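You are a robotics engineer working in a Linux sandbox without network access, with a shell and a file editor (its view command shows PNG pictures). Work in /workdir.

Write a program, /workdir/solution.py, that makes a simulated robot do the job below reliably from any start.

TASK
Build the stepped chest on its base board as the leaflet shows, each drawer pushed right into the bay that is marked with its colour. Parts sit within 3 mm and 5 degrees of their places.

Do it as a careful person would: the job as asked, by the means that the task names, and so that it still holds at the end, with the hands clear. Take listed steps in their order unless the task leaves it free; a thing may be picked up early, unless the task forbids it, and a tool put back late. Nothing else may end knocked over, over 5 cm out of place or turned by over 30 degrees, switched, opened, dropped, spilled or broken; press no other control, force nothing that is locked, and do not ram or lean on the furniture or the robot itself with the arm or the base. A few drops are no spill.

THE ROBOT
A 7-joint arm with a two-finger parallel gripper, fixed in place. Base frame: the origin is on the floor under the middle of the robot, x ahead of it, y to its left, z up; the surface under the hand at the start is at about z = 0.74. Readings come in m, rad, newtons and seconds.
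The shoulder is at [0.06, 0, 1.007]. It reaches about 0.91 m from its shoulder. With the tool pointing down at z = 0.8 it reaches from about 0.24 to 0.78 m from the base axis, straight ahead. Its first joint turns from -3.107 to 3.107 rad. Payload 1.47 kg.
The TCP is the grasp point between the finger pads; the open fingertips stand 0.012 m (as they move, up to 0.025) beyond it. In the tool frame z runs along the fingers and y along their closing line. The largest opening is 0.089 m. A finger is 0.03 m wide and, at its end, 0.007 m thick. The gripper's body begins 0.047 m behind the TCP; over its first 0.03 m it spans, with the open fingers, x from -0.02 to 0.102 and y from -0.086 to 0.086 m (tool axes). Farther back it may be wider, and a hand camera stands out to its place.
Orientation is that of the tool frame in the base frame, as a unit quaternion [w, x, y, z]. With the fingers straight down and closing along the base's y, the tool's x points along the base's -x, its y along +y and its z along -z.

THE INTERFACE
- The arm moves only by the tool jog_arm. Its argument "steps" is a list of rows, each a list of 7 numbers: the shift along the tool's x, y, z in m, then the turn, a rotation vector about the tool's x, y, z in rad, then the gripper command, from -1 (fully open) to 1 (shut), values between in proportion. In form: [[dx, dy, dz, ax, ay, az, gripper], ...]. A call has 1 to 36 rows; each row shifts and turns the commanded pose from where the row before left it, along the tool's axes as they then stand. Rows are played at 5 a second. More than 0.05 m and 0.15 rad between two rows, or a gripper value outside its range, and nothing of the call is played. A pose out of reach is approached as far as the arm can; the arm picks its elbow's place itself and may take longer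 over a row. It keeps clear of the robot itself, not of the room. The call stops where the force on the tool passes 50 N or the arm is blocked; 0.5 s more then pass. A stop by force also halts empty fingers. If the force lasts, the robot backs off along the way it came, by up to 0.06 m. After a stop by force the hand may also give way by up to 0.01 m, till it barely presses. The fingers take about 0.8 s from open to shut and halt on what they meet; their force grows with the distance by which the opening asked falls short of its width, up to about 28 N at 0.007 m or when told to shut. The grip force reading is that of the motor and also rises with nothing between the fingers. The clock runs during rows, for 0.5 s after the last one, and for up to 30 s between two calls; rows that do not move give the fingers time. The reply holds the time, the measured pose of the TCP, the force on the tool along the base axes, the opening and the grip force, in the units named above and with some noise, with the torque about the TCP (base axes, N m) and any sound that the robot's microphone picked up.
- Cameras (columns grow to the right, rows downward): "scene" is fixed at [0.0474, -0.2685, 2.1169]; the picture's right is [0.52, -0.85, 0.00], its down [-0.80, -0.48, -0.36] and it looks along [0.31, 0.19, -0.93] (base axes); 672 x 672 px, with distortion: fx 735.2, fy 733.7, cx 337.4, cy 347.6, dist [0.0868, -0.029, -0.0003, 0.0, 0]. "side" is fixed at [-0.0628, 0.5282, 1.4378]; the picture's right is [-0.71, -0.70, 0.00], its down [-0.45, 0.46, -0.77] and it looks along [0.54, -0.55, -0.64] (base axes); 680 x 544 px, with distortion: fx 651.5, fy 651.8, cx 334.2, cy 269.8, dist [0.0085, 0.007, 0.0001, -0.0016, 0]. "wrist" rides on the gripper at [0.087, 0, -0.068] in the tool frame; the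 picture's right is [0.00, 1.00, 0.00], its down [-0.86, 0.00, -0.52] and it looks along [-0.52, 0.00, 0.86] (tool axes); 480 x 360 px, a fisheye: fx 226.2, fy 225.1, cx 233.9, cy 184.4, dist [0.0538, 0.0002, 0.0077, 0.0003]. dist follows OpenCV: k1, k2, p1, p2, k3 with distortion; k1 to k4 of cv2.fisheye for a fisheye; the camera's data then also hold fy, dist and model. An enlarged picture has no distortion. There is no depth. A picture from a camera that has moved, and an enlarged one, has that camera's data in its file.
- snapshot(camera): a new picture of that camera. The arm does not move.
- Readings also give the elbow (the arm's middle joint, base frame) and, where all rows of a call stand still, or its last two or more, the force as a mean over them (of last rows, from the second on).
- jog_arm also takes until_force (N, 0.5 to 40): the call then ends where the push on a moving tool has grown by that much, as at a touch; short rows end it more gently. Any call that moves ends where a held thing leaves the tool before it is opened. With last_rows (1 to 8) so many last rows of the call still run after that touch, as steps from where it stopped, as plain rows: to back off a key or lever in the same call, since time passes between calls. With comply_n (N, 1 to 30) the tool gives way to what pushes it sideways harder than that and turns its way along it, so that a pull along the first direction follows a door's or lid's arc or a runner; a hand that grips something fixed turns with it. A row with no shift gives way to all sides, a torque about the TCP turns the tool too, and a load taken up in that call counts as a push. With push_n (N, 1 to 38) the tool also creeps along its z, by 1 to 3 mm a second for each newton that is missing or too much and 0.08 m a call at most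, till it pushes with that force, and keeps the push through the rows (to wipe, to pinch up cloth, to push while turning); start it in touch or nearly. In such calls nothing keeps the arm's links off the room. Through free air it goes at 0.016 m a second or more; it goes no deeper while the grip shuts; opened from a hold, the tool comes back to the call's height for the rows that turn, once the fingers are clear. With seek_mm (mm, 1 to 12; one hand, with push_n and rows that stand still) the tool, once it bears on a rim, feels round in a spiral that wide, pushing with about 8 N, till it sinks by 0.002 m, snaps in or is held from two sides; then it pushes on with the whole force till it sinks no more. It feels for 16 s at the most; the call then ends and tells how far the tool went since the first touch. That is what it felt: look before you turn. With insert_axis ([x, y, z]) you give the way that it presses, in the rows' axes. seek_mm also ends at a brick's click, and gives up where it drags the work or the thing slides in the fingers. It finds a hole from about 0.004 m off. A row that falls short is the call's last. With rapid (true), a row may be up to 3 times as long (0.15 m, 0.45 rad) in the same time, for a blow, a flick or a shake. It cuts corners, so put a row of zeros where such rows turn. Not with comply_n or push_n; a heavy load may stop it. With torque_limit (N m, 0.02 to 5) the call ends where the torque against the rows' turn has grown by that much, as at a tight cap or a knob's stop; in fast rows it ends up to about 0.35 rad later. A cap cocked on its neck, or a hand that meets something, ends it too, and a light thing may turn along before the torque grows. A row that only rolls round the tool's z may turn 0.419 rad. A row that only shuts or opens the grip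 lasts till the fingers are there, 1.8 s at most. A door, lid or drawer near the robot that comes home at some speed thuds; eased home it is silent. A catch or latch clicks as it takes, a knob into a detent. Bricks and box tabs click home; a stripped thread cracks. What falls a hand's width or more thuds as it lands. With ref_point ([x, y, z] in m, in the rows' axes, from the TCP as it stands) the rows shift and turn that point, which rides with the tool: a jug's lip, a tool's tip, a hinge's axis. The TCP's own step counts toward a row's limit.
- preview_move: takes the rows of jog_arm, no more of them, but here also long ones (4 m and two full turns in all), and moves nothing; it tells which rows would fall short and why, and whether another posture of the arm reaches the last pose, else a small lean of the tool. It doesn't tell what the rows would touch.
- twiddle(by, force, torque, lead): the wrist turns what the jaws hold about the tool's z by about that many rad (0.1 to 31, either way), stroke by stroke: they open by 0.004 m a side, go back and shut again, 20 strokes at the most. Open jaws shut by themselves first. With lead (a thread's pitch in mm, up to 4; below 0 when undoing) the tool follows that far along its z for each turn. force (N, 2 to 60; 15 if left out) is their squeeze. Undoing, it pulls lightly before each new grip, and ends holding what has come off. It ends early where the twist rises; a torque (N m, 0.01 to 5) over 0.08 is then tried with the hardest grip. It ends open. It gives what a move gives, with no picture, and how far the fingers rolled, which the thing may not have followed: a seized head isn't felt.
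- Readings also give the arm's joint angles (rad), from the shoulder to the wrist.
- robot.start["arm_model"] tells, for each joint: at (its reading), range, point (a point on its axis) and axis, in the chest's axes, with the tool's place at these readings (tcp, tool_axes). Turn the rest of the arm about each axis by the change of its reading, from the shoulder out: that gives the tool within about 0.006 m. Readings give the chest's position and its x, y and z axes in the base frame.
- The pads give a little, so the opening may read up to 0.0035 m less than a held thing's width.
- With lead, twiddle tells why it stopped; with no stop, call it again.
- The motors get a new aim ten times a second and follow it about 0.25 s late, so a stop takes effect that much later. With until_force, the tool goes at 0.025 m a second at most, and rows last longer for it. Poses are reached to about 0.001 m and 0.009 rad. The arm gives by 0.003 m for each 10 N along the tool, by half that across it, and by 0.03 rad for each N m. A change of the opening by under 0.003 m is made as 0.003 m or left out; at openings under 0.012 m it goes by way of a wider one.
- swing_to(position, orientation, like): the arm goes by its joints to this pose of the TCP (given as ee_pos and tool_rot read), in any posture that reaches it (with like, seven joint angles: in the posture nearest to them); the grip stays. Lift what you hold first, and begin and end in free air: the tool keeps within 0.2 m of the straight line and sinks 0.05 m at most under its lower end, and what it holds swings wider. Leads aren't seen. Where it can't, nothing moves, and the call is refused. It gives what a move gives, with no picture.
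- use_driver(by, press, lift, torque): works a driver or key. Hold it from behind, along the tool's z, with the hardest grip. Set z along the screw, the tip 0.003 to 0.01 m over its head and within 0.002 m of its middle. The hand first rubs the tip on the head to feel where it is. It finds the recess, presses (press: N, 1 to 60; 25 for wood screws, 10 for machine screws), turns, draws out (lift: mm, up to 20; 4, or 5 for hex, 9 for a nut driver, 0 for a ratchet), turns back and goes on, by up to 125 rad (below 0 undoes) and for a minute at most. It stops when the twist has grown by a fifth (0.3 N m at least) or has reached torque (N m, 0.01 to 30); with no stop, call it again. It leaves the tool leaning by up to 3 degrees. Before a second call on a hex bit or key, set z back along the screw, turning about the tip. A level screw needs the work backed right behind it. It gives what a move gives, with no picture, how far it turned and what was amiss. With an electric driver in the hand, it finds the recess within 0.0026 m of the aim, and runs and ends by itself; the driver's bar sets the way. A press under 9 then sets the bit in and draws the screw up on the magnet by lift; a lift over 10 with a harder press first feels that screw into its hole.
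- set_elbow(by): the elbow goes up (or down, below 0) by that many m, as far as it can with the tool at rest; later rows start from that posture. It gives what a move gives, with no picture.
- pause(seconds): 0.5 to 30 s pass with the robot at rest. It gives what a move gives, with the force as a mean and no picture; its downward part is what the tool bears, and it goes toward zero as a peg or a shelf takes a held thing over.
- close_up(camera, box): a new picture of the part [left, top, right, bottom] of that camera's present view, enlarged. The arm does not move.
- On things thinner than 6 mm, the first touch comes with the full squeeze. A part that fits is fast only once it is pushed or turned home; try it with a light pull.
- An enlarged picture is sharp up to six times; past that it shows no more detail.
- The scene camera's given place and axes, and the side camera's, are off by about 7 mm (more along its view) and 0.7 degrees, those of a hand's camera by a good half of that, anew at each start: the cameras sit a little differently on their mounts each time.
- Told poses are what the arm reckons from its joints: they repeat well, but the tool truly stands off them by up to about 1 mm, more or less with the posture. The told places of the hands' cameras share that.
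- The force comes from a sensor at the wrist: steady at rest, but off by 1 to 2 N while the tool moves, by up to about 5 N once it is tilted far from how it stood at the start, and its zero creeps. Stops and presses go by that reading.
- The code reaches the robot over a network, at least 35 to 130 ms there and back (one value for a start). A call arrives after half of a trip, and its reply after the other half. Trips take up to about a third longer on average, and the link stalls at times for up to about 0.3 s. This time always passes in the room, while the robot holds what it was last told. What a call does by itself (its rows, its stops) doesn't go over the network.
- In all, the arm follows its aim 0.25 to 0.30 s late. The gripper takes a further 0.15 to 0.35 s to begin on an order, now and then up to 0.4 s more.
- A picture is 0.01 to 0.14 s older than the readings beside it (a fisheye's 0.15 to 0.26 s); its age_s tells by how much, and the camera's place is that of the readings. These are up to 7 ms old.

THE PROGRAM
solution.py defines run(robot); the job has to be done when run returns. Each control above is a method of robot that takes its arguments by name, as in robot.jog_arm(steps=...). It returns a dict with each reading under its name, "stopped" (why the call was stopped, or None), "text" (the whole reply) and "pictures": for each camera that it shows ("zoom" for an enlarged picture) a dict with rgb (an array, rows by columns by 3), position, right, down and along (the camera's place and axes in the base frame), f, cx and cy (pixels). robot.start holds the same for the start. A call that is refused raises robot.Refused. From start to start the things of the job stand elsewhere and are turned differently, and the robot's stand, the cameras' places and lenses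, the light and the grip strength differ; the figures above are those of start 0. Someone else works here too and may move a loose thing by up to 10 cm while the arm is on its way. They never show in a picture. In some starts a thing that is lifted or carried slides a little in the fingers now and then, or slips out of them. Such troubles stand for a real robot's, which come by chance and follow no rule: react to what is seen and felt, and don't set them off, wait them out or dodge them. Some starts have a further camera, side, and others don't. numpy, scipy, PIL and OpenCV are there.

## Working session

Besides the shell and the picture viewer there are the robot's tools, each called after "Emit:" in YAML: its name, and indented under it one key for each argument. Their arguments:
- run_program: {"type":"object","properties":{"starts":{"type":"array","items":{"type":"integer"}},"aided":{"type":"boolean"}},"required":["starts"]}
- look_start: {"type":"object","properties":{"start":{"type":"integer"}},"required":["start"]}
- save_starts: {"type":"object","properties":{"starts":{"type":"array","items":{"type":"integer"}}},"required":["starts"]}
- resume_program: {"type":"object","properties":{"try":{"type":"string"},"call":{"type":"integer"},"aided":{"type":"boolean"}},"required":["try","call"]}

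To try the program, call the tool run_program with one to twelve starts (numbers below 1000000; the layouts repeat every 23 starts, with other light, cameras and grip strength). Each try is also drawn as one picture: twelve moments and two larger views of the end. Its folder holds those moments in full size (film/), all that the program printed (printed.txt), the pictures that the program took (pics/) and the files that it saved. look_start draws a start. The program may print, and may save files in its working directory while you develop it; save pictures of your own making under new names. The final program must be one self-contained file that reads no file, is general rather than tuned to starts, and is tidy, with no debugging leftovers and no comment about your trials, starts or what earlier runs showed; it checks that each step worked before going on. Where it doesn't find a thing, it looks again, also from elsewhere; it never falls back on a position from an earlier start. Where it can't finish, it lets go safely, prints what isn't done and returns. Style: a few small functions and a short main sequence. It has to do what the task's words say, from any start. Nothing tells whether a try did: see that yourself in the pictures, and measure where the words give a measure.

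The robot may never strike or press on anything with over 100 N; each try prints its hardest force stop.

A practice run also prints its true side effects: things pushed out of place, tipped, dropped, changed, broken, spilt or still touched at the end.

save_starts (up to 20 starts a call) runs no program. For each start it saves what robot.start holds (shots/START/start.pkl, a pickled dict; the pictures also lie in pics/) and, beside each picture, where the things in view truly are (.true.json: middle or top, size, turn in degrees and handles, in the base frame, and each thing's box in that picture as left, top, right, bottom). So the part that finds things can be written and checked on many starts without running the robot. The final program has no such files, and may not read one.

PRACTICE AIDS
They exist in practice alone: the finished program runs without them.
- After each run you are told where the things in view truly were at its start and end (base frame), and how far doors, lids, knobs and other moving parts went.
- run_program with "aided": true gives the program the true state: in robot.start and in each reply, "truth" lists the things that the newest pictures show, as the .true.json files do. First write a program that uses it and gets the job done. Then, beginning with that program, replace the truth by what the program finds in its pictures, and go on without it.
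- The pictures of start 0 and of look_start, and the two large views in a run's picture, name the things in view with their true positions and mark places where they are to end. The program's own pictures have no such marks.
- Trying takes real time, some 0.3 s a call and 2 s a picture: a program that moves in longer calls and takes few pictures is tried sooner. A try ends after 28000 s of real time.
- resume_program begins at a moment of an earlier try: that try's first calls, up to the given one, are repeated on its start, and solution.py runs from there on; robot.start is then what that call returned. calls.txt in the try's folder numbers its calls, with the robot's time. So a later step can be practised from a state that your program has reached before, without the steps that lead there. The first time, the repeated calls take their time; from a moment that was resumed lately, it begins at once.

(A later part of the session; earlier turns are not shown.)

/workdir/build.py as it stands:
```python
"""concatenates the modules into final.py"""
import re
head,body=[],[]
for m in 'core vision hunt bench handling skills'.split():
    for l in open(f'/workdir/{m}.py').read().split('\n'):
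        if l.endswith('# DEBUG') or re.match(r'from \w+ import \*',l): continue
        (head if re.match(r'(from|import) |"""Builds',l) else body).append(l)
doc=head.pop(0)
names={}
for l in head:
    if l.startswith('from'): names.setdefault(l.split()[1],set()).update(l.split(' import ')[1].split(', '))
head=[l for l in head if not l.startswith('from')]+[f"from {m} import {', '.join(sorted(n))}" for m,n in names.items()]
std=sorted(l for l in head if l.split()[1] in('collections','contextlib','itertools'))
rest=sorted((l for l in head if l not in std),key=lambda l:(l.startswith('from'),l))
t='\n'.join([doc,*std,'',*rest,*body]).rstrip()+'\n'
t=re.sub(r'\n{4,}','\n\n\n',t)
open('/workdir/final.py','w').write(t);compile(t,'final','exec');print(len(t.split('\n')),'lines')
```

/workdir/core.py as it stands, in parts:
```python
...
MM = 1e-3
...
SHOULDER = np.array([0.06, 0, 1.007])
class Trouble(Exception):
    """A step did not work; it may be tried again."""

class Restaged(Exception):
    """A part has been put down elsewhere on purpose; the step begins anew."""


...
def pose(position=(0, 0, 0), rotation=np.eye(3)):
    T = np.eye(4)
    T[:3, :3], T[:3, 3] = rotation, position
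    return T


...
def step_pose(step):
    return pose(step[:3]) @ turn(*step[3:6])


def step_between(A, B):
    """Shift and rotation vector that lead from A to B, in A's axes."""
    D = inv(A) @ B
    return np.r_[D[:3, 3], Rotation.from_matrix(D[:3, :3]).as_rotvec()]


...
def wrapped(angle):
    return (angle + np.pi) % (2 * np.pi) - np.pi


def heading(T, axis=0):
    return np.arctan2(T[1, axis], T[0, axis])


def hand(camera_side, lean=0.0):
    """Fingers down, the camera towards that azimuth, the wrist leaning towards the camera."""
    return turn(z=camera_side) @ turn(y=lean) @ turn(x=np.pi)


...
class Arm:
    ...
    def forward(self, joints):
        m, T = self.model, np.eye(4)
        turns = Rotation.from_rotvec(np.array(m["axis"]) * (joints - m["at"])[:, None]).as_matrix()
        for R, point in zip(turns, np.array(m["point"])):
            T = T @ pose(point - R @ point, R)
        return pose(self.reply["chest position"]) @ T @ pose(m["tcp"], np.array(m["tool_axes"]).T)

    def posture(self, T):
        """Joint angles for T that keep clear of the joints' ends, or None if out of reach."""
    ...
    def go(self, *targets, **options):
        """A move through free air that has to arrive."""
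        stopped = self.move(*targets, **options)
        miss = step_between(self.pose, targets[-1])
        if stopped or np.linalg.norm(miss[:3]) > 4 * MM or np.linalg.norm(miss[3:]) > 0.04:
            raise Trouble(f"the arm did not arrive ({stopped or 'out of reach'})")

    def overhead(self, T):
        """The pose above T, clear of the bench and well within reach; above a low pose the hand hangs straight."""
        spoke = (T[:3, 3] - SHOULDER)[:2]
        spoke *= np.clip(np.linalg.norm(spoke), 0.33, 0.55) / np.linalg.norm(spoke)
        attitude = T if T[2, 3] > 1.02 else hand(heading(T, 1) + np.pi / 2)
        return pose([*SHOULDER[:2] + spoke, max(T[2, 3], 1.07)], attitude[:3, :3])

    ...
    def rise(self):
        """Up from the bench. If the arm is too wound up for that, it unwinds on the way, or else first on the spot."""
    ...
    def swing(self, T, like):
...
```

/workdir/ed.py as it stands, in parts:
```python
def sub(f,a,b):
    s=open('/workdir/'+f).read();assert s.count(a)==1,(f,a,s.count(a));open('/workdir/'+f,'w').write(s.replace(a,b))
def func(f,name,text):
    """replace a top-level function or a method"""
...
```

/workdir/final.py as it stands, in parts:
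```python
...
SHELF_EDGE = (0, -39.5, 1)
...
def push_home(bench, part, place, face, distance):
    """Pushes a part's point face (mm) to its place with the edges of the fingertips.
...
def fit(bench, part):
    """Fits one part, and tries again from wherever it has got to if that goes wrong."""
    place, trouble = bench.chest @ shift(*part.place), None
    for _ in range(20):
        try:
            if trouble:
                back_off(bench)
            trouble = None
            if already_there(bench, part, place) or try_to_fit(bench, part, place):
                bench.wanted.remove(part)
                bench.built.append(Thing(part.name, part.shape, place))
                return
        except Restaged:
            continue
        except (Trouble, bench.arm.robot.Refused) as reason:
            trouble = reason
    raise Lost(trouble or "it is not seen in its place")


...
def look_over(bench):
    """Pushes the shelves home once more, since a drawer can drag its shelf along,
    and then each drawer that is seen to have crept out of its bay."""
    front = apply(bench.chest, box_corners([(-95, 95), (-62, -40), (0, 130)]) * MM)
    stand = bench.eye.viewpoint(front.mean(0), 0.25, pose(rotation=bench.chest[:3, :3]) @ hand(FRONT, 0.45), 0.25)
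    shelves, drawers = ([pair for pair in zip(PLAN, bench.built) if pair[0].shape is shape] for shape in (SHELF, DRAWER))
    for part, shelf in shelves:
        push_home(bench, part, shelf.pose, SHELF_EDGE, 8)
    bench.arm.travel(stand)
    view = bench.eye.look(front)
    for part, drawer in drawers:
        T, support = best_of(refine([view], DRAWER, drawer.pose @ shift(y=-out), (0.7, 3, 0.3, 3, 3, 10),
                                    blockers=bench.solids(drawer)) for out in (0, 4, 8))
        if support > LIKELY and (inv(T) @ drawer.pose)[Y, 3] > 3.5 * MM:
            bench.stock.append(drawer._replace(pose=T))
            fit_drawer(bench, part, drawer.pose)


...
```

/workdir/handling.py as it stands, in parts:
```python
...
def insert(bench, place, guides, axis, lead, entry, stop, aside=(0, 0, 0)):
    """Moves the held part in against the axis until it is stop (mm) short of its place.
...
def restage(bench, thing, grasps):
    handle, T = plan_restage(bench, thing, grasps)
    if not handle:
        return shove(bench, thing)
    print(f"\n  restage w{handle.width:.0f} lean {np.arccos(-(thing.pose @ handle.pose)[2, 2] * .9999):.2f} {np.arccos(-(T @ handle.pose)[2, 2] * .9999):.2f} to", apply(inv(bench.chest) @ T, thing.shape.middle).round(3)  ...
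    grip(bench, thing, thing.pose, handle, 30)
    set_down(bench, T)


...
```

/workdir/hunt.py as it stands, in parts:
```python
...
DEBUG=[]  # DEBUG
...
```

```bash
cd /workdir; grep -n "posture\|\.travel(\|reaches(" core.py vision.py hunt.py bench.py handling.py skills.py | cut -c1-170; cat ed.py; cat bench.py
```

```text
core.py:176:    def posture(self, T):
core.py:196:    def reaches(self, *poses):
core.py:197:        return all(self.posture(T) is not None for T in poses)
core.py:258:        like, above = self.posture(T), self.overhead(T)
core.py:265:            plain = self.posture(middle)
core.py:284:        """Whether the arm gets through these poses from its present posture."""
vision.py:312:            arm.travel(eye.viewpoint([0.52, y, 0.74], 0.47, hand(0, -0.42), 0.42))
vision.py:357:            arm.travel(eye.viewpoint([x, y, floor], 0.47, hand(0, -0.42), 0.42))
hunt.py:181:            arm.travel(pose([*arm.overhead(T)[:2, 3], 1.07], T[:3, :3]))
bench.py:109:                self.arm.travel(next(filter(self.arm.reaches, stands), stands[0]))
handling.py:45:    return gap(boxes([(Q, blocks) for Q in path]), obstacles) > 0 and bench.arm.reaches(P, above)
handling.py:91:    arm.travel(shift(*up * 50) @ T @ grasp.pose)
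handling.py:172:    bench.arm.travel(T)
handling.py:405:    arm.travel(shift(z=25) @ tip)
skills.py:84:        arm.travel(start)
skills.py:231:    bench.arm.travel(stand)
skills.py:252:        arm.travel(pose([0.42, 0, 1.1]) @ hand(0))
def sub(f,a,b):
    s=open('/workdir/'+f).read();assert s.count(a)==1,(f,a,s.count(a));open('/workdir/'+f,'w').write(s.replace(a,b))
def func(f,name,text):
    """replace a top-level function or a method"""
    import re
    s=open('/workdir/'+f).read()
    m=re.search(r'^( *)def '+name+r'\(.*?(?=\n+^(?! {%s}| *$))'%'5',s,re.S|re.M) if False else None
    lines=s.split('\n');i=[k for k,l in enumerate(lines) if l.lstrip().startswith('def '+name+'(')];assert len(i)==1,(name,i);i=i[0]
    ind=len(lines[i])-len(lines[i].lstrip());j=i+1
    while j<len(lines) and (not lines[j].strip() or len(lines[j])-len(lines[j].lstrip())>ind): j+=1
    while not lines[j-1].strip(): j-=1
    open('/workdir/'+f,'w').write('\n'.join(lines[:i]+text.strip('\n').split('\n')+lines[j:]))
from collections import namedtuple
from itertools import chain, islice
from scipy.optimize import linear_sum_assignment
from hunt import *


# ---------------------------------------------------------------- the bench

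Part = namedtuple("Part", "name shape place fit")
Thing = namedtuple("Thing", "name shape pose")
SURE, FAMILIAR, LIKELY = 0.78, 0.7, 0.6  # the support needed for a new place, for a known one, and at the least
CHEST_ROOM = np.array([[(-105, 105), (-66, 54), (-2, 200)]]) * MM
DRAWER_ROOM = np.array([[(-38, 38), (-112, 0), (0, 100)]]) * MM
DRAWER_NAMES = ("left bay drawer", "middle bay drawer", "right bay drawer")
RAILS = ((TOP_RAILS, {"wide top board": WIDE_TOP, "narrow top board": NARROW_TOP}), (SHELF_RAILS, {"shelf board": SHELF}))
RACKS = ((UPRIGHT_RACK, (-75, -25, 25, 75), UPRIGHTS),
         (PANEL_RACK, (-105, -35, 35, 105), {**PANELS, "crest strip": CREST}))


def rests_on(holder, thing):
    """Whether the thing's middle is over that rack or those rails."""
    return (abs(apply(inv(holder.pose) @ thing.pose, thing.shape.middle)[:2]) < holder.shape.size[:2] * MM).all()


class Bench:
    """What is known of the bench: the fixtures, the chest so far, the loose parts and the part in the hand."""

    def __init__(self, arm, plan):
        self.arm, self.eye = arm, Eye(arm)
        self.wanted, self.fixtures, self.built, self.stock = list(plan), [], [], []
        self.homes, self.spots, self.marks, self.failed = [], [], [], []
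        self.chest = self.floor = self.last_seen = self.load = None

    def solids(self, but=None):
        return [(thing.pose, thing.shape.blocks) for thing in self.fixtures + self.built + self.stock if thing is not but]

    def in_the_way(self, shape, T):
        """Whether the shape at T lies on the base board, or before the bay into which the next part slides."""
        part = self.wanted[0]
        room = [(self.chest, CHEST_ROOM)] + [(self.chest @ shift(*part.place), DRAWER_ROOM)] * (part.shape is DRAWER)
        return gap(boxes([(T, shape.blocks)]), boxes(room)) < 0

    def lacks(self, name):
        return [part.name for part in self.wanted].count(name) > [thing.name for thing in self.stock].count(name)

    def lacking(self):
        return {part.name: part.shape for part in self.wanted if self.lacks(part.name)}

    def forget(self, thing):
        self.stock = [other for other in self.stock if other is not thing]

    def vacant(self, shape, T):
        """Whether the middle of the shape lies outside the base board and the loose parts that are known."""
        for _, other, P in [Thing("base board", BASE, self.chest)] + self.stock:
            offset = apply(inv(P) @ T, shape.middle) - other.middle
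            if (abs(offset) < np.ptp(other.corners, axis=0) / 2 + 10 * MM)[:2].all():
                return False
        return True

    def candidates(self, views, shape, count):
        found = search(views, shape, self.floor, self.chest[:2, 3], np.array([0.37, 0.62]), count, 2 * MM)
        return ((score, T) for score, T in found if self.vacant(shape, T))

    def drawer_name(self, views, T):
        """The name of the bay whose mark has the colour of this drawer's front, or None."""
        faces = np.array([[(-18, 3, 37), (18, 3, 37)], [(-18, 3, 0), (18, 3, 0)], [(-18, 0, 30), (18, 0, 30)],
                          [(-23.2, 3, 5), (-23.2, 3, 32)], [(23.2, 3, 5), (23.2, 3, 32)]])
        uppermost = faces[(faces.mean(1) @ T[2, :3]).argmax()]
        differences = np.linalg.norm(self.marks - colour_along(views, T, *uppermost), axis=1)
        return DRAWER_NAMES[differences.argmin()] if differences.min() < 4 else None

    def stock_drawers(self, views):
        fits = [refine(views, DRAWER, T @ flip, FLAT, (4, 3, 2, 1.2, 1.2)) for _, T in self.candidates(views, DRAWER, 20)
                for flip in (np.eye(4), shift(y=83.5) @ turn(z=np.pi))]
        for T, support in sorted(fits, key=lambda fit: -fit[1]):
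            name = self.drawer_name(views, T)
            if support > 0.45 and self.lacks(name) and self.vacant(DRAWER, T):
                self.stock.append(Thing(name, DRAWER, T))
                self.spots.append(apply(T, [0, 32 * MM, 0]))

    def stock_rails(self, views, rails, shapes):
        """Finds the boards of these kinds, in doubt with a closer look, and from them the rails that they lie on."""
        def fitted(pictures, T):
            return best_of(refine(pictures, shape, P, FLAT, (4, 3, 2, 1.2, 1.2)) for P in shape.turned(T, (Z,)))
        for name, shape in shapes.items():
            for score, T in self.candidates(views, shape, 12):
                if score > 0.55 and self.lacks(name):
                    T, support = fitted(views, T)
                    print(name[:6], f"{score:.2f} {support:.2f}", end=" ")  # DEBUG
                    if support < 0.75:
                        T, support = fitted(self.close_views(shape, T), T)
                        print(f"close {support:.2f}", end=" ")  # DEBUG
                    if support > 0.7:
                        self.stock.append(Thing(name, shape, T))
        if not any(map(self.lacks, shapes)):
            first, *others = [thing.pose for thing in self.stock if thing.name in shapes]
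            along = [0] + [(inv(first) @ T)[0, 3] / MM for T in others]
            self.fixtures.append(Thing("holder", rails, first @ shift((min(along) + max(along)) / 2, 0, -20.3)))

    def stock_rack(self, views, rack, slots, shapes):
        """Finds a rack, looks at it from two sides and tells which part stands in which slot."""
        space = box_corners([(slots[0] - 30, slots[-1] + 30), (-45, 45), (10, 140)]) * MM
        for _, T in self.candidates(views, rack, 3):
            T, close = refine(views, rack, T, FLAT, (4, 3, 2, 1.2, 1.2))[0], []
            for side in (-0.5, 0.5):
                target, facing = apply(T, [0, 0, 0.06]), heading(T) + np.pi / 2
                stands = [self.eye.viewpoint(target, distance, hand(facing + share * side, lean), 0.2)
                          for share, distance, lean in ((1, 0.3, -0.7), (1, 0.34, -0.9), (0.5, 0.38, -1), (-0.3, 0.38, -1))]
                self.arm.travel(next(filter(self.arm.reaches, stands), stands[0]))
                close.append(self.eye.look(apply(T, space), 0))
            T, _ = refine(close, rack, T, FLAT, (6, 4, 3, 2, 1.2, 1))
            fits = [[refine(close, shape, T @ shift(x, 0, shape.rest), (1.5, 1.5, 0.5, 10, 10, 10), (3, 2, 1.2, 1, 1),
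                            [(T, rack.blocks)]) for x in slots] for shape in shapes.values()]
            _, choice = linear_sum_assignment([[-support for _, support in row] for row in fits])
            found = [row[slot] for row, slot in zip(fits, choice)]
            print("  rack", *[f"{support:.2f}" for _, support in found], end="")  # DEBUG
            if np.mean([support for _, support in found]) > 0.55:
                self.fixtures.append(Thing("holder", rack, T))
                self.stock += [Thing(name, shape, P) for (name, shape), (P, _) in zip(shapes.items(), found)]
                return

    def chart(self, views):
        """Notes the fixtures, the colours of the bays' marks and the bare places on the mat."""
        behind = apply(self.chest, [0.17, 0.25, 0])
        leaflet = search(views, LEAFLET, self.floor, behind, np.array([0.16, 0.4]), grain=4 * MM)[0][1]
        self.fixtures = [Thing("table", TABLE, self.chest @ shift(z=-BASE_HEIGHT)), Thing("base board", BASE, self.chest),
                         Thing("underlay", UNDERLAY, self.chest), Thing("leaflet", LEAFLET, leaflet @ turn(x=-0.45))]
        self.marks = np.array([colour_along(views, self.chest, (left + 3, -56, 0), (right - 3, -56, 0))
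                               for left, right, _, _ in MARKS])
        self.spots = free_spots(views, self.chest)

    def take_stock(self):
        """Measures the base board and surveys the bench; again from other places while parts are lacking."""
        self.chest = calibrate(self.arm, self.eye)
        self.floor, self.last_seen = self.chest[2, 3] - BASE_HEIGHT * MM, self.chest[:3, 3]
        for offset in (0, 0.07, -0.07):
            views = survey(self.arm, self.eye, self.chest, offset)
            import devrun; devrun.EXTRA.append(({}, None, [*map(devrun.bare, views)], []))  # DEBUG
            if not self.fixtures:
                self.chart(views)
            self.stock_drawers(views)
            for rails, shapes in RAILS:
                if any(map(self.lacks, shapes)):
                    self.stock_rails(views, rails, shapes)
            for rack, slots, shapes in RACKS:
                if all(map(self.lacks, shapes)):
                    with suppress(Trouble):
                        self.stock_rack(views, rack, slots, shapes)
            print("  lacks", list(self.lacking()), "spots", len(self.spots))  # DEBUG
            if not self.lacking():
                break
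        self.homes = [thing for thing in self.stock if thing.shape is not DRAWER]

    def close_views(self, shape, T):
        """Pictures of the shape at T from all sides."""
        corners = apply(T, shape.corners)
        return look_around(self.arm, self.eye, corners.mean(0), np.ptp(corners, axis=0) / MM / 2 + 10)

    def laid_flat(self, views, shape, T, support):
        """The pose squarely on the mat, if T is close to that and the pictures agree; else T. Each with its support."""
        axis = abs(T[2, :3]).argmax()
        tilt = Rotation.align_vectors([0, 0, np.sign(T[2, axis])], T[:3, axis])[0].as_matrix()
        flat = pose(apply(T, shape.middle), tilt @ T[:3, :3]) @ pose(-shape.middle)
        flat[2, 3] += self.floor - apply(flat, shape.corners)[:, 2].min()
        if abs(apply(flat, shape.corners) - apply(T, shape.corners)).max() > 4.5 * MM:
            return T, support
        upright = np.arange(3) == axis
        spread = np.r_[np.where(upright, 0.1, 3), np.where(upright, 50, 0.5)]
        flat, flat_support = refine(views, shape, flat, spread, (2, 1.2, 0.8, 0.8), self.solids(), shape.middle)
        print(f"flat {flat_support:.2f}", end=" ")  # DEBUG
        return (flat, max(support, flat_support)) if flat_support > support - 0.2 else (T, support)

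    def examine(self, name, shape, T, least=LIKELY):
        """Looks from all sides at what seems to be such a part at T, and adds it to the stock if it is one."""
        views = self.close_views(shape, T)
        thin = np.eye(3)[np.ptp(shape.corners, axis=0).argmin()]
        guesses = [(1, P) for P in shape.turned(T, (X, Y, Z)) + [T @ shift(*thin * 2.5), T @ shift(*thin * -2.5)]]
        DEBUG.clear()  # DEBUG
        T, support = best_fit(views, shape, guesses, self.solids(), (3, 2, 1.2, 0.8, 0.8))
        print("exam", *[f"{entry[1]:.2f}" for entry in DEBUG], *[] if T is None else [apply(inv(self.chest) @ T, shape.middle).round(3) * 1e3, T[2, :3].round(2).tolist()], end=" ")  # DEBUG
        if support > 0.5:
            T, support = self.laid_flat(views, shape, T, support)
        if support > least and shape is DRAWER:
            seen = self.drawer_name(views, T)
            name, support = seen or name, support - 0.2 * (seen is None)
        if support > least and self.lacks(name):
            self.stock.insert(0, Thing(name, shape, T))

    def follow(self, holder):
        """Looks for a rack or rails that have been moved, and moves what is known to be on them along."""
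        _, shape, old = holder
        riders = [thing for thing in self.stock if rests_on(holder, thing)]
        outlines = [apply(inv(old) @ thing.pose, thing.shape.corners)[:, :2] / MM for thing in riders]
        plan = shape.plan + [(*np.c_[corners.min(0), corners.max(0)].flat, 1) for corners in outlines]
        laden = Shape([], [(-170, 170, -60, 60, 0, 1)], plan, shape.plan_z)
        views, best = look_around(self.arm, self.eye, old[:3, 3], (240, 240, 25)), (0.6, None)
        for _, T in search(views, laden, self.floor, old[:2, 3], 0.3, 4):
            move = max(shape.alike(T), key=lambda P: np.trace(inv(old) @ P)) @ inv(old)
            blockers = [(move @ thing.pose, thing.shape.blocks) for thing in riders]
            T, support = refine(views, shape, move @ old, FLAT, (6, 4, 3, 2, 1.2, 1), blockers)
            print(f"follow {support:.2f}", (T - old)[:2, 3] * 1e3, end=" ")  # DEBUG
            if support > best[0] and np.linalg.norm((T - old)[:2, 3]) < 0.14:
                best = support, T @ inv(old)
        if best[1] is not None:
            for things in (self.stock, self.homes, self.fixtures):
                things[:] = [thing._replace(pose=best[1] @ thing.pose) if thing is holder or things is not self.fixtures
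                             and rests_on(holder, thing) else thing for thing in things]

    def is_gone(self, views, thing):
        return refine(views, thing.shape, thing.pose, (1, 1, 0.5, 5, 5, 8), (2, 1.5, 1.2), self.solids(thing))[1] < 0.55

    def hunt(self, point, least):
        """Looks round a point: notes what has gone from there and looks for all the parts that are lacking."""
        views = look_around(self.arm, self.eye, np.array([*point[:2], self.floor + 0.02]), (140, 140, 25))
        if len(views) < 3:
            return
        column = boxes([(pose(point), np.array([[[-0.1, 0.1], [-0.1, 0.1], [-1, 1]]]))])

        def near(things):
            return [thing for thing in things if gap(boxes([(thing.pose, thing.shape.blocks)]), column) < 0]
        for holder in near(self.fixtures):
            if holder.name == "holder" and self.is_gone(views, holder):
                self.follow(holder)
        for thing in near(self.stock):
            if self.is_gone(views, thing):
                print("gone", thing.name, end=" ")  # DEBUG
                self.forget(thing)
                self.examine(*thing, FAMILIAR)
        expected = np.concatenate([apply(T, shape.edges) for _, shape, T in self.fixtures + self.built + self.stock])
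        lines = lines_in_space(views, self.floor, self.solids(), expected)
        import devrun; devrun.EXTRA.append((self.lacking(), point, [*map(devrun.bare, views)], self.fixtures + self.built + self.stock))  # DEBUG
        patches = list(odd_patches(views, point, self.floor, self.solids()))
        for name, shape in self.lacking().items():
            guesses = [(length ** 0.3, T) for length, T in pose_guesses(lines, shape, 20)]
            guesses += resting_guesses(patches, shape)
            T, support = best_fit(views, shape, guesses, self.solids(), (4, 2.5, 1.5, 1.2))
            print(f"hunt{len(devrun.EXTRA) - 1} {support:.2f}", end=" ")  # DEBUG
            if support > LIKELY:
                self.examine(name, shape, T, least)
        for name, shape, T in near(self.homes):
            if self.lacks(name) and gap(boxes([(T, shape.core)]), boxes(self.solids())) > 0:
                self.examine(name, shape, T, min(least, FAMILIAR))

    def find(self, name):
        """The loose parts of that name. Any part that is lacking is first looked for where the hand last was,
        then all over the bench, and then once more with less doubt."""
        grid = [apply(self.chest, [x, y, 0]) for x in (-0.4, -0.2, 0, 0.2, 0.4) for y in (-0.13, 0.05, 0.23)]
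        points = [self.last_seen] + sorted(grid, key=lambda point: np.linalg.norm(point - self.last_seen))
        for least, point in product((SURE, LIKELY), points):
            if self.lacking():
                self.hunt(point, least)
        if self.lacking():
            raise Lost(f"the {' and the '.join(self.lacking())} could not be found")
        return [thing for thing in self.stock if thing.name == name]
```

```bash
cd /workdir; mkdir -p old5; cp core.py skills.py handling.py bench.py hunt.py vision.py old5/
cat > /tmp/e.py <<'EOF'
import sys; sys.path.insert(0,'/workdir')
from ed import *
sub('core.py','''class Restaged(Exception):''','''class OutOfReach(Trouble):
    """The arm does not get to a pose."""


class Restaged(Exception):''')
func('core.py','posture','''
    def postures(self, T):
        """Sets of joint angles for T that keep clear of the joints' ends, the best first; none if it is out of reach."""
        def cost(q):
            miss = step_between(self.forward(q), T)
            ends = np.maximum(0, [abs(q[6]) - 2.4, q[3] - 2.65, 0.7 - q[3], abs(q[1]) - 1.3])
            return np.r_[miss[:3] * 300, miss[3:] * 100, 2 * ends, 0.1 * q[2], 0.1 * q[4]]
        azimuth = np.arctan2(T[1, 3], T[0, 3] - SHOULDER[0])
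        roll = wrapped(azimuth - heading(T))
        low, high = np.array(self.model["range"]).T
        low[2], high[2] = -1.8, 1.8
        seeds = [[azimuth - 0.7 * side, 0.2, 0.7 * side, 1.8, 0, 1.2, 2.4 * side or roll]
                 for side in ((1, -1) if abs(roll) > 2.3 else (0,))]
        fits = [least_squares(cost, seed, bounds=(low, high), max_nfev=40, ftol=1e-3) for seed in seeds]
        return [fit.x for fit in sorted(fits, key=lambda fit: fit.cost)
                if np.linalg.norm(fit.fun[:6]) < 0.3 and 0.62 < fit.x[3] < 3]
''')
sub('core.py','all(self.posture(T) is not None for T in poses)','all(map(self.postures, poses))')
sub('core.py','''        if stopped or np.linalg.norm(miss[:3]) > 4 * MM or np.linalg.norm(miss[3:]) > 0.04:
            raise Trouble(f"the arm did not arrive ({stopped or 'out of reach'})")
''','''        if stopped:
            raise Trouble(f"the arm was stopped ({stopped})")
        if np.linalg.norm(miss[:3]) > 4 * MM or np.linalg.norm(miss[3:]) > 0.04:
            raise OutOfReach("the arm fell short")
''')
func('core.py','travel','''
    def cross(self, T, like):
        """Up, and across the bench by the joints to the high pose T, in a posture like this one."""
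        if self.pose[2, 3] < 1.06:
            self.rise()
        if not self.swing(T, like):
            middle = pose([0.5, 0, 1.12]) @ hand(0)
            plain = self.postures(middle)[0]
            if not (self.swing(middle, plain) and (self.swing(T, like) or self.swing(T, plain))):
                raise OutOfReach("the arm found no way there")

    def travel(self, T):
        """Across the bench and down to T, warily among the things there; in another posture if the arm falls short."""
        above = self.overhead(T)
        for like in self.postures(T):
            with suppress(OutOfReach):
                self.cross(above, like)
                if T[2, 3] >= 0.92:
                    return self.go(T, rest=2)
                self.go(above @ step_pose(step_between(above, T) * (above[2, 3] - 0.92) / (above[2, 3] - T[2, 3])), rest=0)
                return self.go(T, rest=2, until_force=12)
        raise OutOfReach("a place is out of reach")
''')
sub('skills.py','''    for part, shelf in shelves:
        push_home(bench, part, shelf.pose, SHELF_EDGE, 8)
''','''    for part, shelf in shelves:
        try:
            push_home(bench, part, shelf.pose, SHELF_EDGE, 8)
        except OutOfReach as reason:
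            print(f"Not done: the second push on a {part.name}, since {reason}.")
''')
sub('skills.py','''    print(f"\\n!! {part.name}: not seen in place @{bench.arm.robot.n}  ", end=" ")  # DEBUG
''','''    print(f"\\n!! {part.name}: not seen in place @{bench.arm.robot.n}  ", end=" ")  # DEBUG
    print(f"The {part.name} is not seen in its place.")
''')
sub('skills.py','''            trouble = reason
''','''            trouble = reason
            print(f"Trouble with the {part.name}: {reason}.")
''')
EOF
python3 /tmp/e.py; grep -n "posture(" *.py | grep -v "^fallback\|^final\|^solution\|^t[0-9]" | head; python3 build.py; python3 lint.py; awk 'length>124' final.py; ./mk.sh "'067_start38/cp0'" 21
```

```text
probe1.py:15:                like,above=arm.posture(T),arm.overhead(T)
1926 lines
undefined ['reason', 'refusal']
unused ['_', '__init__']
[]
['    print(f"The {part.name} is not seen in its place.")', '            print(f"Trouble with the {part.name}: {reason}.")', '            print(f"Not done: the second push on a {part.name}, since {reason}.")', '        print(f"Stopped: {reason}.")', '        print("Not done:", ", ".join(part.name for part in bench.wanted) or "the last check of the drawers")']
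RESUME='067_start38/cp0' UNTIL=21 DROP={} 
```

Emit:
resume_program:
  try: "065_start38"
  call: 599

```text
start 38: the program ran to its end; ended at 1200 s after 38 calls; force stops 0; side effects: none; picture: runs/069_start38/film.png
truly, at the start (base frame, m): tall end upright middle [0.6, 0.242, 0.819], turned -74.0 degrees; tall inner upright middle [0.629, 0.144, 0.819], turned -74.0 degrees; medium upright middle [0.587, 0.288, 0.797], turned -74.0 degrees; short upright middle [0.614, 0.194, 0.775], turned -74.0 degrees; tall back panel middle [0.575, -0.384, 0.807], turned -90.0 degrees; medium back panel middle [0.575, -0.314, 0.787], turned -90.0 degrees; short back panel middle [0.575, -0.454, 0.775], turned -90.0 degrees; wide top board middle [0.301, 0.212, 0.764], turned -90.0 degrees; narrow top board middle [0.302, 0.109, 0.764], turned -90.0 degrees; narrow top board middle [0.302, 0.016, 0.764], turned -90.0 degrees; crest strip middle [0.575, -0.524, 0.77], turned -90.0 degrees; blue chest drawer middle [0.451, -0.371, 0.758], turned -92.0 degrees; shelf board middle [0.458, 0.301, 0.763], turned -93.0 degrees; blue chest drawer middle [0.32, -0.283, 0.758], turned -99.0 degrees; shelf board middle [0.453, 0.216, 0.763], turned -93.0 degrees; blue chest drawer middle [0.35, -0.446, 0.758], turned -83.0 degrees
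truly, at the end (base frame, m): tall end upright middle [0.466, 0.006, 0.819], turned -90.0 degrees; tall inner upright middle [0.466, -0.053, 0.819], turned -90.0 degrees; medium upright middle [0.466, -0.11, 0.797], turned -90.0 degrees; short upright middle [0.466, -0.165, 0.775], turned -90.0 degrees; wide top board middle [0.466, -0.022, 0.888], turned -90.0 degrees; narrow top board middle [0.466, -0.142, 0.8], turned -91.0 degrees; narrow top board middle [0.466, -0.085, 0.844], turned -91.0 degrees; crest strip middle [0.495, -0.022, 0.9], turned -90.0 degrees; blue chest drawer middle [0.455, -0.023, 0.776], turned -90.0 degrees; shelf board middle [0.461, -0.08, 0.799], turned -90.0 degrees; blue chest drawer middle [0.455, -0.023, 0.82], turned -90.0 degrees; shelf board middle [0.461, -0.023, 0.799], turned -90.0 degrees; blue chest drawer middle [0.455, -0.023, 0.864], turned -90.0 degrees; green chest drawer middle [0.455, -0.079, 0.82], turned -90.0 degrees; shelf board middle [0.462, -0.023, 0.843], turned -90.0 degrees; green chest drawer middle [0.455, -0.08, 0.776], turned -90.0 degrees
built 20 |  [] cpu 2
```

```bash
cd /workdir; cp fallback_065.py solution.py; cat runs/069_start38/dbg.txt; cut -c1-175 runs/069_start38/trace.txt
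```

```text
push 0.2 push 0.5 push 0.4 out -0.4 0.49 out 2.1 0.78 out 1.4 1.00 out -0.1 0.65 out 1.7 0.86 out -0.5 0.73 
cpu 2
1 jog_arm travel/cross/rise p[ 492.9  -18.9 1069.8] q0.82 -0.23 -0.77 1.92 -0.16 1.39 -1.48 w19.9 F[-0.7 -1.1  1.2]  
2 swing_to travel/cross/swing p[ 389.4  -24.6 1070.5] q1.09 -0.82 -0.76 2.18 -0.53 1.62 -2.65 w19.9 F[-0.5 -1.3  1.1]  
3 jog_arm push_home/travel/dropping p[376.7 -22.5 919.3] q0.90 -1.02 -0.91 2.73 -0.88 1.13 -2.53 w19.9 F[-0.7 -1.3  1. ]  
4 jog_arm push_home/travel/dropping p[368.2 -21.7 815.2] q0.85 -0.85 -1.28 2.94 -1.42 0.67 -2.31 w19.9 F[-1.  -1.2  1.2]  
5 jog_arm look_over/push_home/dropping p[368.4 -21.8 815.3] q0.85 -0.85 -1.28 2.94 -1.42 0.67 -2.31 w19.9 F[-0.9 -1.3  1.1]  
6 jog_arm look_over/push_home/set_opening p[368.4 -21.8 815.4] q0.85 -0.85 -1.28 2.94 -1.42 0.67 -2.31 w19.9 F[-0.9 -1.2  1.1]  
7 jog_arm push_home/press/glide p[398.5 -21.7 815.4] q1.02 -0.77 -1.36 2.84 -1.41 0.62 -2.27 w19.9 F[-0.8 -1.2  0.9]  
8 jog_arm look_over/push_home/dropping p[368.5 -20.9 815.4] q0.85 -0.84 -1.27 2.94 -1.42 0.65 -2.31 w19.9 F[-0.7 -1.2  1. ]  
9 jog_arm look_over/push_home/set_opening p[368.6 -21.  815.3] q0.85 -0.84 -1.27 2.94 -1.42 0.65 -2.31 w70.1 F[-0.7 -1.1  1.1]  
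10 jog_arm travel/cross/rise p[ 389.   -22.8 1069.5] q1.07 -0.81 -0.75 2.18 -0.52 1.61 -2.66 w19.7 F[-0.7 -1.3  1.5]  
11 swing_to travel/cross/swing p[ 389.4  -24.8 1069.7] q-1.35 -0.91 0.80 2.17 0.61 1.68 2.42 w19.7 F[-0.7 -1.4  1.4]  
12 jog_arm push_home/travel/dropping p[374.2 -22.6 919.9] q-1.18 -1.21 0.95 2.74 1.05 1.31 2.25 w19.7 F[-0.7 -1.2  1.2]  
13 jog_arm push_home/travel/dropping p[370.  -23.  876.9] q-1.13 -1.25 1.08 2.87 1.27 1.21 2.18 w19.7 F[-0.7 -1.4  1.2]  
14 jog_arm travel/cross/rise p[ 388.9  -23.7 1070.8] q-1.43 -0.97 0.81 2.16 0.65 1.73 2.37 w19.7 F[-0.4 -1.4  1.4]  
15 swing_to travel/cross/swing p[ 389.2  -23.9 1069.2] q1.22 -0.92 -0.80 2.17 -0.61 1.69 -2.56 w19.7 F[-0.4 -1.5  1.5]  
16 jog_arm push_home/travel/dropping p[374.  -24.  920.5] q0.99 -1.18 -0.95 2.75 -1.02 1.25 -2.44 w19.7 F[-0.7 -1.2  1.2]  
17 jog_arm push_home/travel/dropping p[368.3 -23.7 860.8] q0.88 -1.19 -1.14 2.92 -1.31 1.05 -2.37 w19.7 F[-0.7 -1.4  1.1]  
18 jog_arm look_over/push_home/dropping p[368.4 -23.7 860.9] q0.88 -1.19 -1.14 2.92 -1.31 1.05 -2.37 w19.7 F[-0.8 -1.3  1. ]  
19 jog_arm look_over/push_home/set_opening p[368.4 -23.7 860.9] q0.88 -1.19 -1.14 2.92 -1.31 1.05 -2.37 w19.7 F[-0.8 -1.3  1. ]  
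20 jog_arm push_home/press/glide p[398.2 -23.9 860.5] q1.02 -1.11 -1.21 2.82 -1.34 1.00 -2.33 w19.7 F[-0.7 -1.3  1. ]  
21 jog_arm look_over/push_home/dropping p[368.1 -24.4 860.4] q0.88 -1.19 -1.14 2.92 -1.31 1.04 -2.37 w19.7 F[-0.7 -1.   1.2]  
22 jog_arm look_over/push_home/set_opening p[368.1 -24.3 860.3] q0.88 -1.19 -1.14 2.92 -1.31 1.04 -2.37 w70.1 F[-0.7 -1.1  1.2]  
23 jog_arm travel/cross/rise p[ 389.4  -24.1 1070.8] q1.21 -0.90 -0.80 2.16 -0.60 1.69 -2.57 w19.9 F[-0.7 -1.5  1.4]  
24 swing_to travel/cross/swing p[ 380.3  -82.  1069.6] q-1.19 -0.70 0.66 2.20 0.41 1.53 2.46 w19.9 F[-0.7 -1.4  1.2]  
25 jog_arm push_home/travel/dropping p[371.9 -81.  920.3] q-1.06 -0.80 0.73 2.73 0.72 1.00 2.32 w19.9 F[-1.3 -1.1  0.9]  
26 jog_arm push_home/travel/dropping p[368.3 -79.5 816.8] q-0.95 -0.46 0.88 2.93 1.18 0.40 2.01 w19.9 F[-1.  -1.4  1.2]  
27 jog_arm look_over/push_home/dropping p[368.3 -79.6 816.9] q-0.95 -0.46 0.88 2.93 1.18 0.40 2.01 w19.9 F[-0.9 -1.4  1.2]  
28 jog_arm look_over/push_home/set_opening p[368.3 -79.6 816.9] q-0.95 -0.46 0.88 2.93 1.18 0.40 2.01 w19.9 F[-0.8 -1.4  1.1]  
29 jog_arm push_home/press/glide p[398.3 -79.9 816.4] q-1.02 -0.33 0.95 2.85 1.10 0.32 2.06 w19.9 F[-0.8 -1.3  1. ]  
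30 jog_arm look_over/push_home/dropping p[367.5 -79.5 816.2] q-0.96 -0.47 0.90 2.93 1.19 0.41 2.00 w19.9 F[-0.8 -1.2  0.9]  
31 jog_arm look_over/push_home/set_opening p[367.7 -79.4 816.2] q-0.96 -0.47 0.90 2.93 1.19 0.41 2.00 w70.1 F[-0.9 -1.3  0.9]  
32 jog_arm travel/cross/rise p[ 378.4  -83.  1071.1] q-1.19 -0.70 0.65 2.20 0.40 1.54 2.47 w70.1 F[-0.9 -1.4  1.2]  
33 swing_to travel/cross/swing p[ 379.6  -85.  1070. ] q-1.55 -0.92 0.80 2.17 0.61 1.69 2.23 w70.1 F[-0.8 -1.5  1.3]  
34 jog_arm look_over/travel/dropping p[360.5 -79.1 991. ] q-1.28 -1.26 0.65 2.76 1.01 1.35 2.05 w70.1 F[-0.9 -1.3  1. ]  
36 jog_arm travel/cross/rise p[ 379.   -83.3 1070.5] q-1.53 -0.90 0.79 2.17 0.60 1.68 2.25 w70.1 F[-0.7 -1.6  1.2]  
37 swing_to travel/cross/swing p[ 420.6    0.2 1100.1] q-0.01 -0.39 0.01 2.05 0.00 1.49 -0.01 w70.1 F[-0.4 -1.5  1.4]  
38 jog_arm finish/travel/dropping p[ 420.3    0.3 1099.9] q-0.01 -0.39 0.01 2.05 0.00 1.49 -0.00 w70.1 F[-0.8 -1.4  1.3]  
```

```bash
cd /workdir; python3 build.py; python3 lint.py | head -3; awk 'length>124' final.py; cp final.py solution.py; cp final.py fallback_070.py; grep -n "devrun\|DEBUG\|open(" solution.py
```

```text
1926 lines
undefined ['reason', 'refusal']
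unused ['__init__', '_']
[]
```

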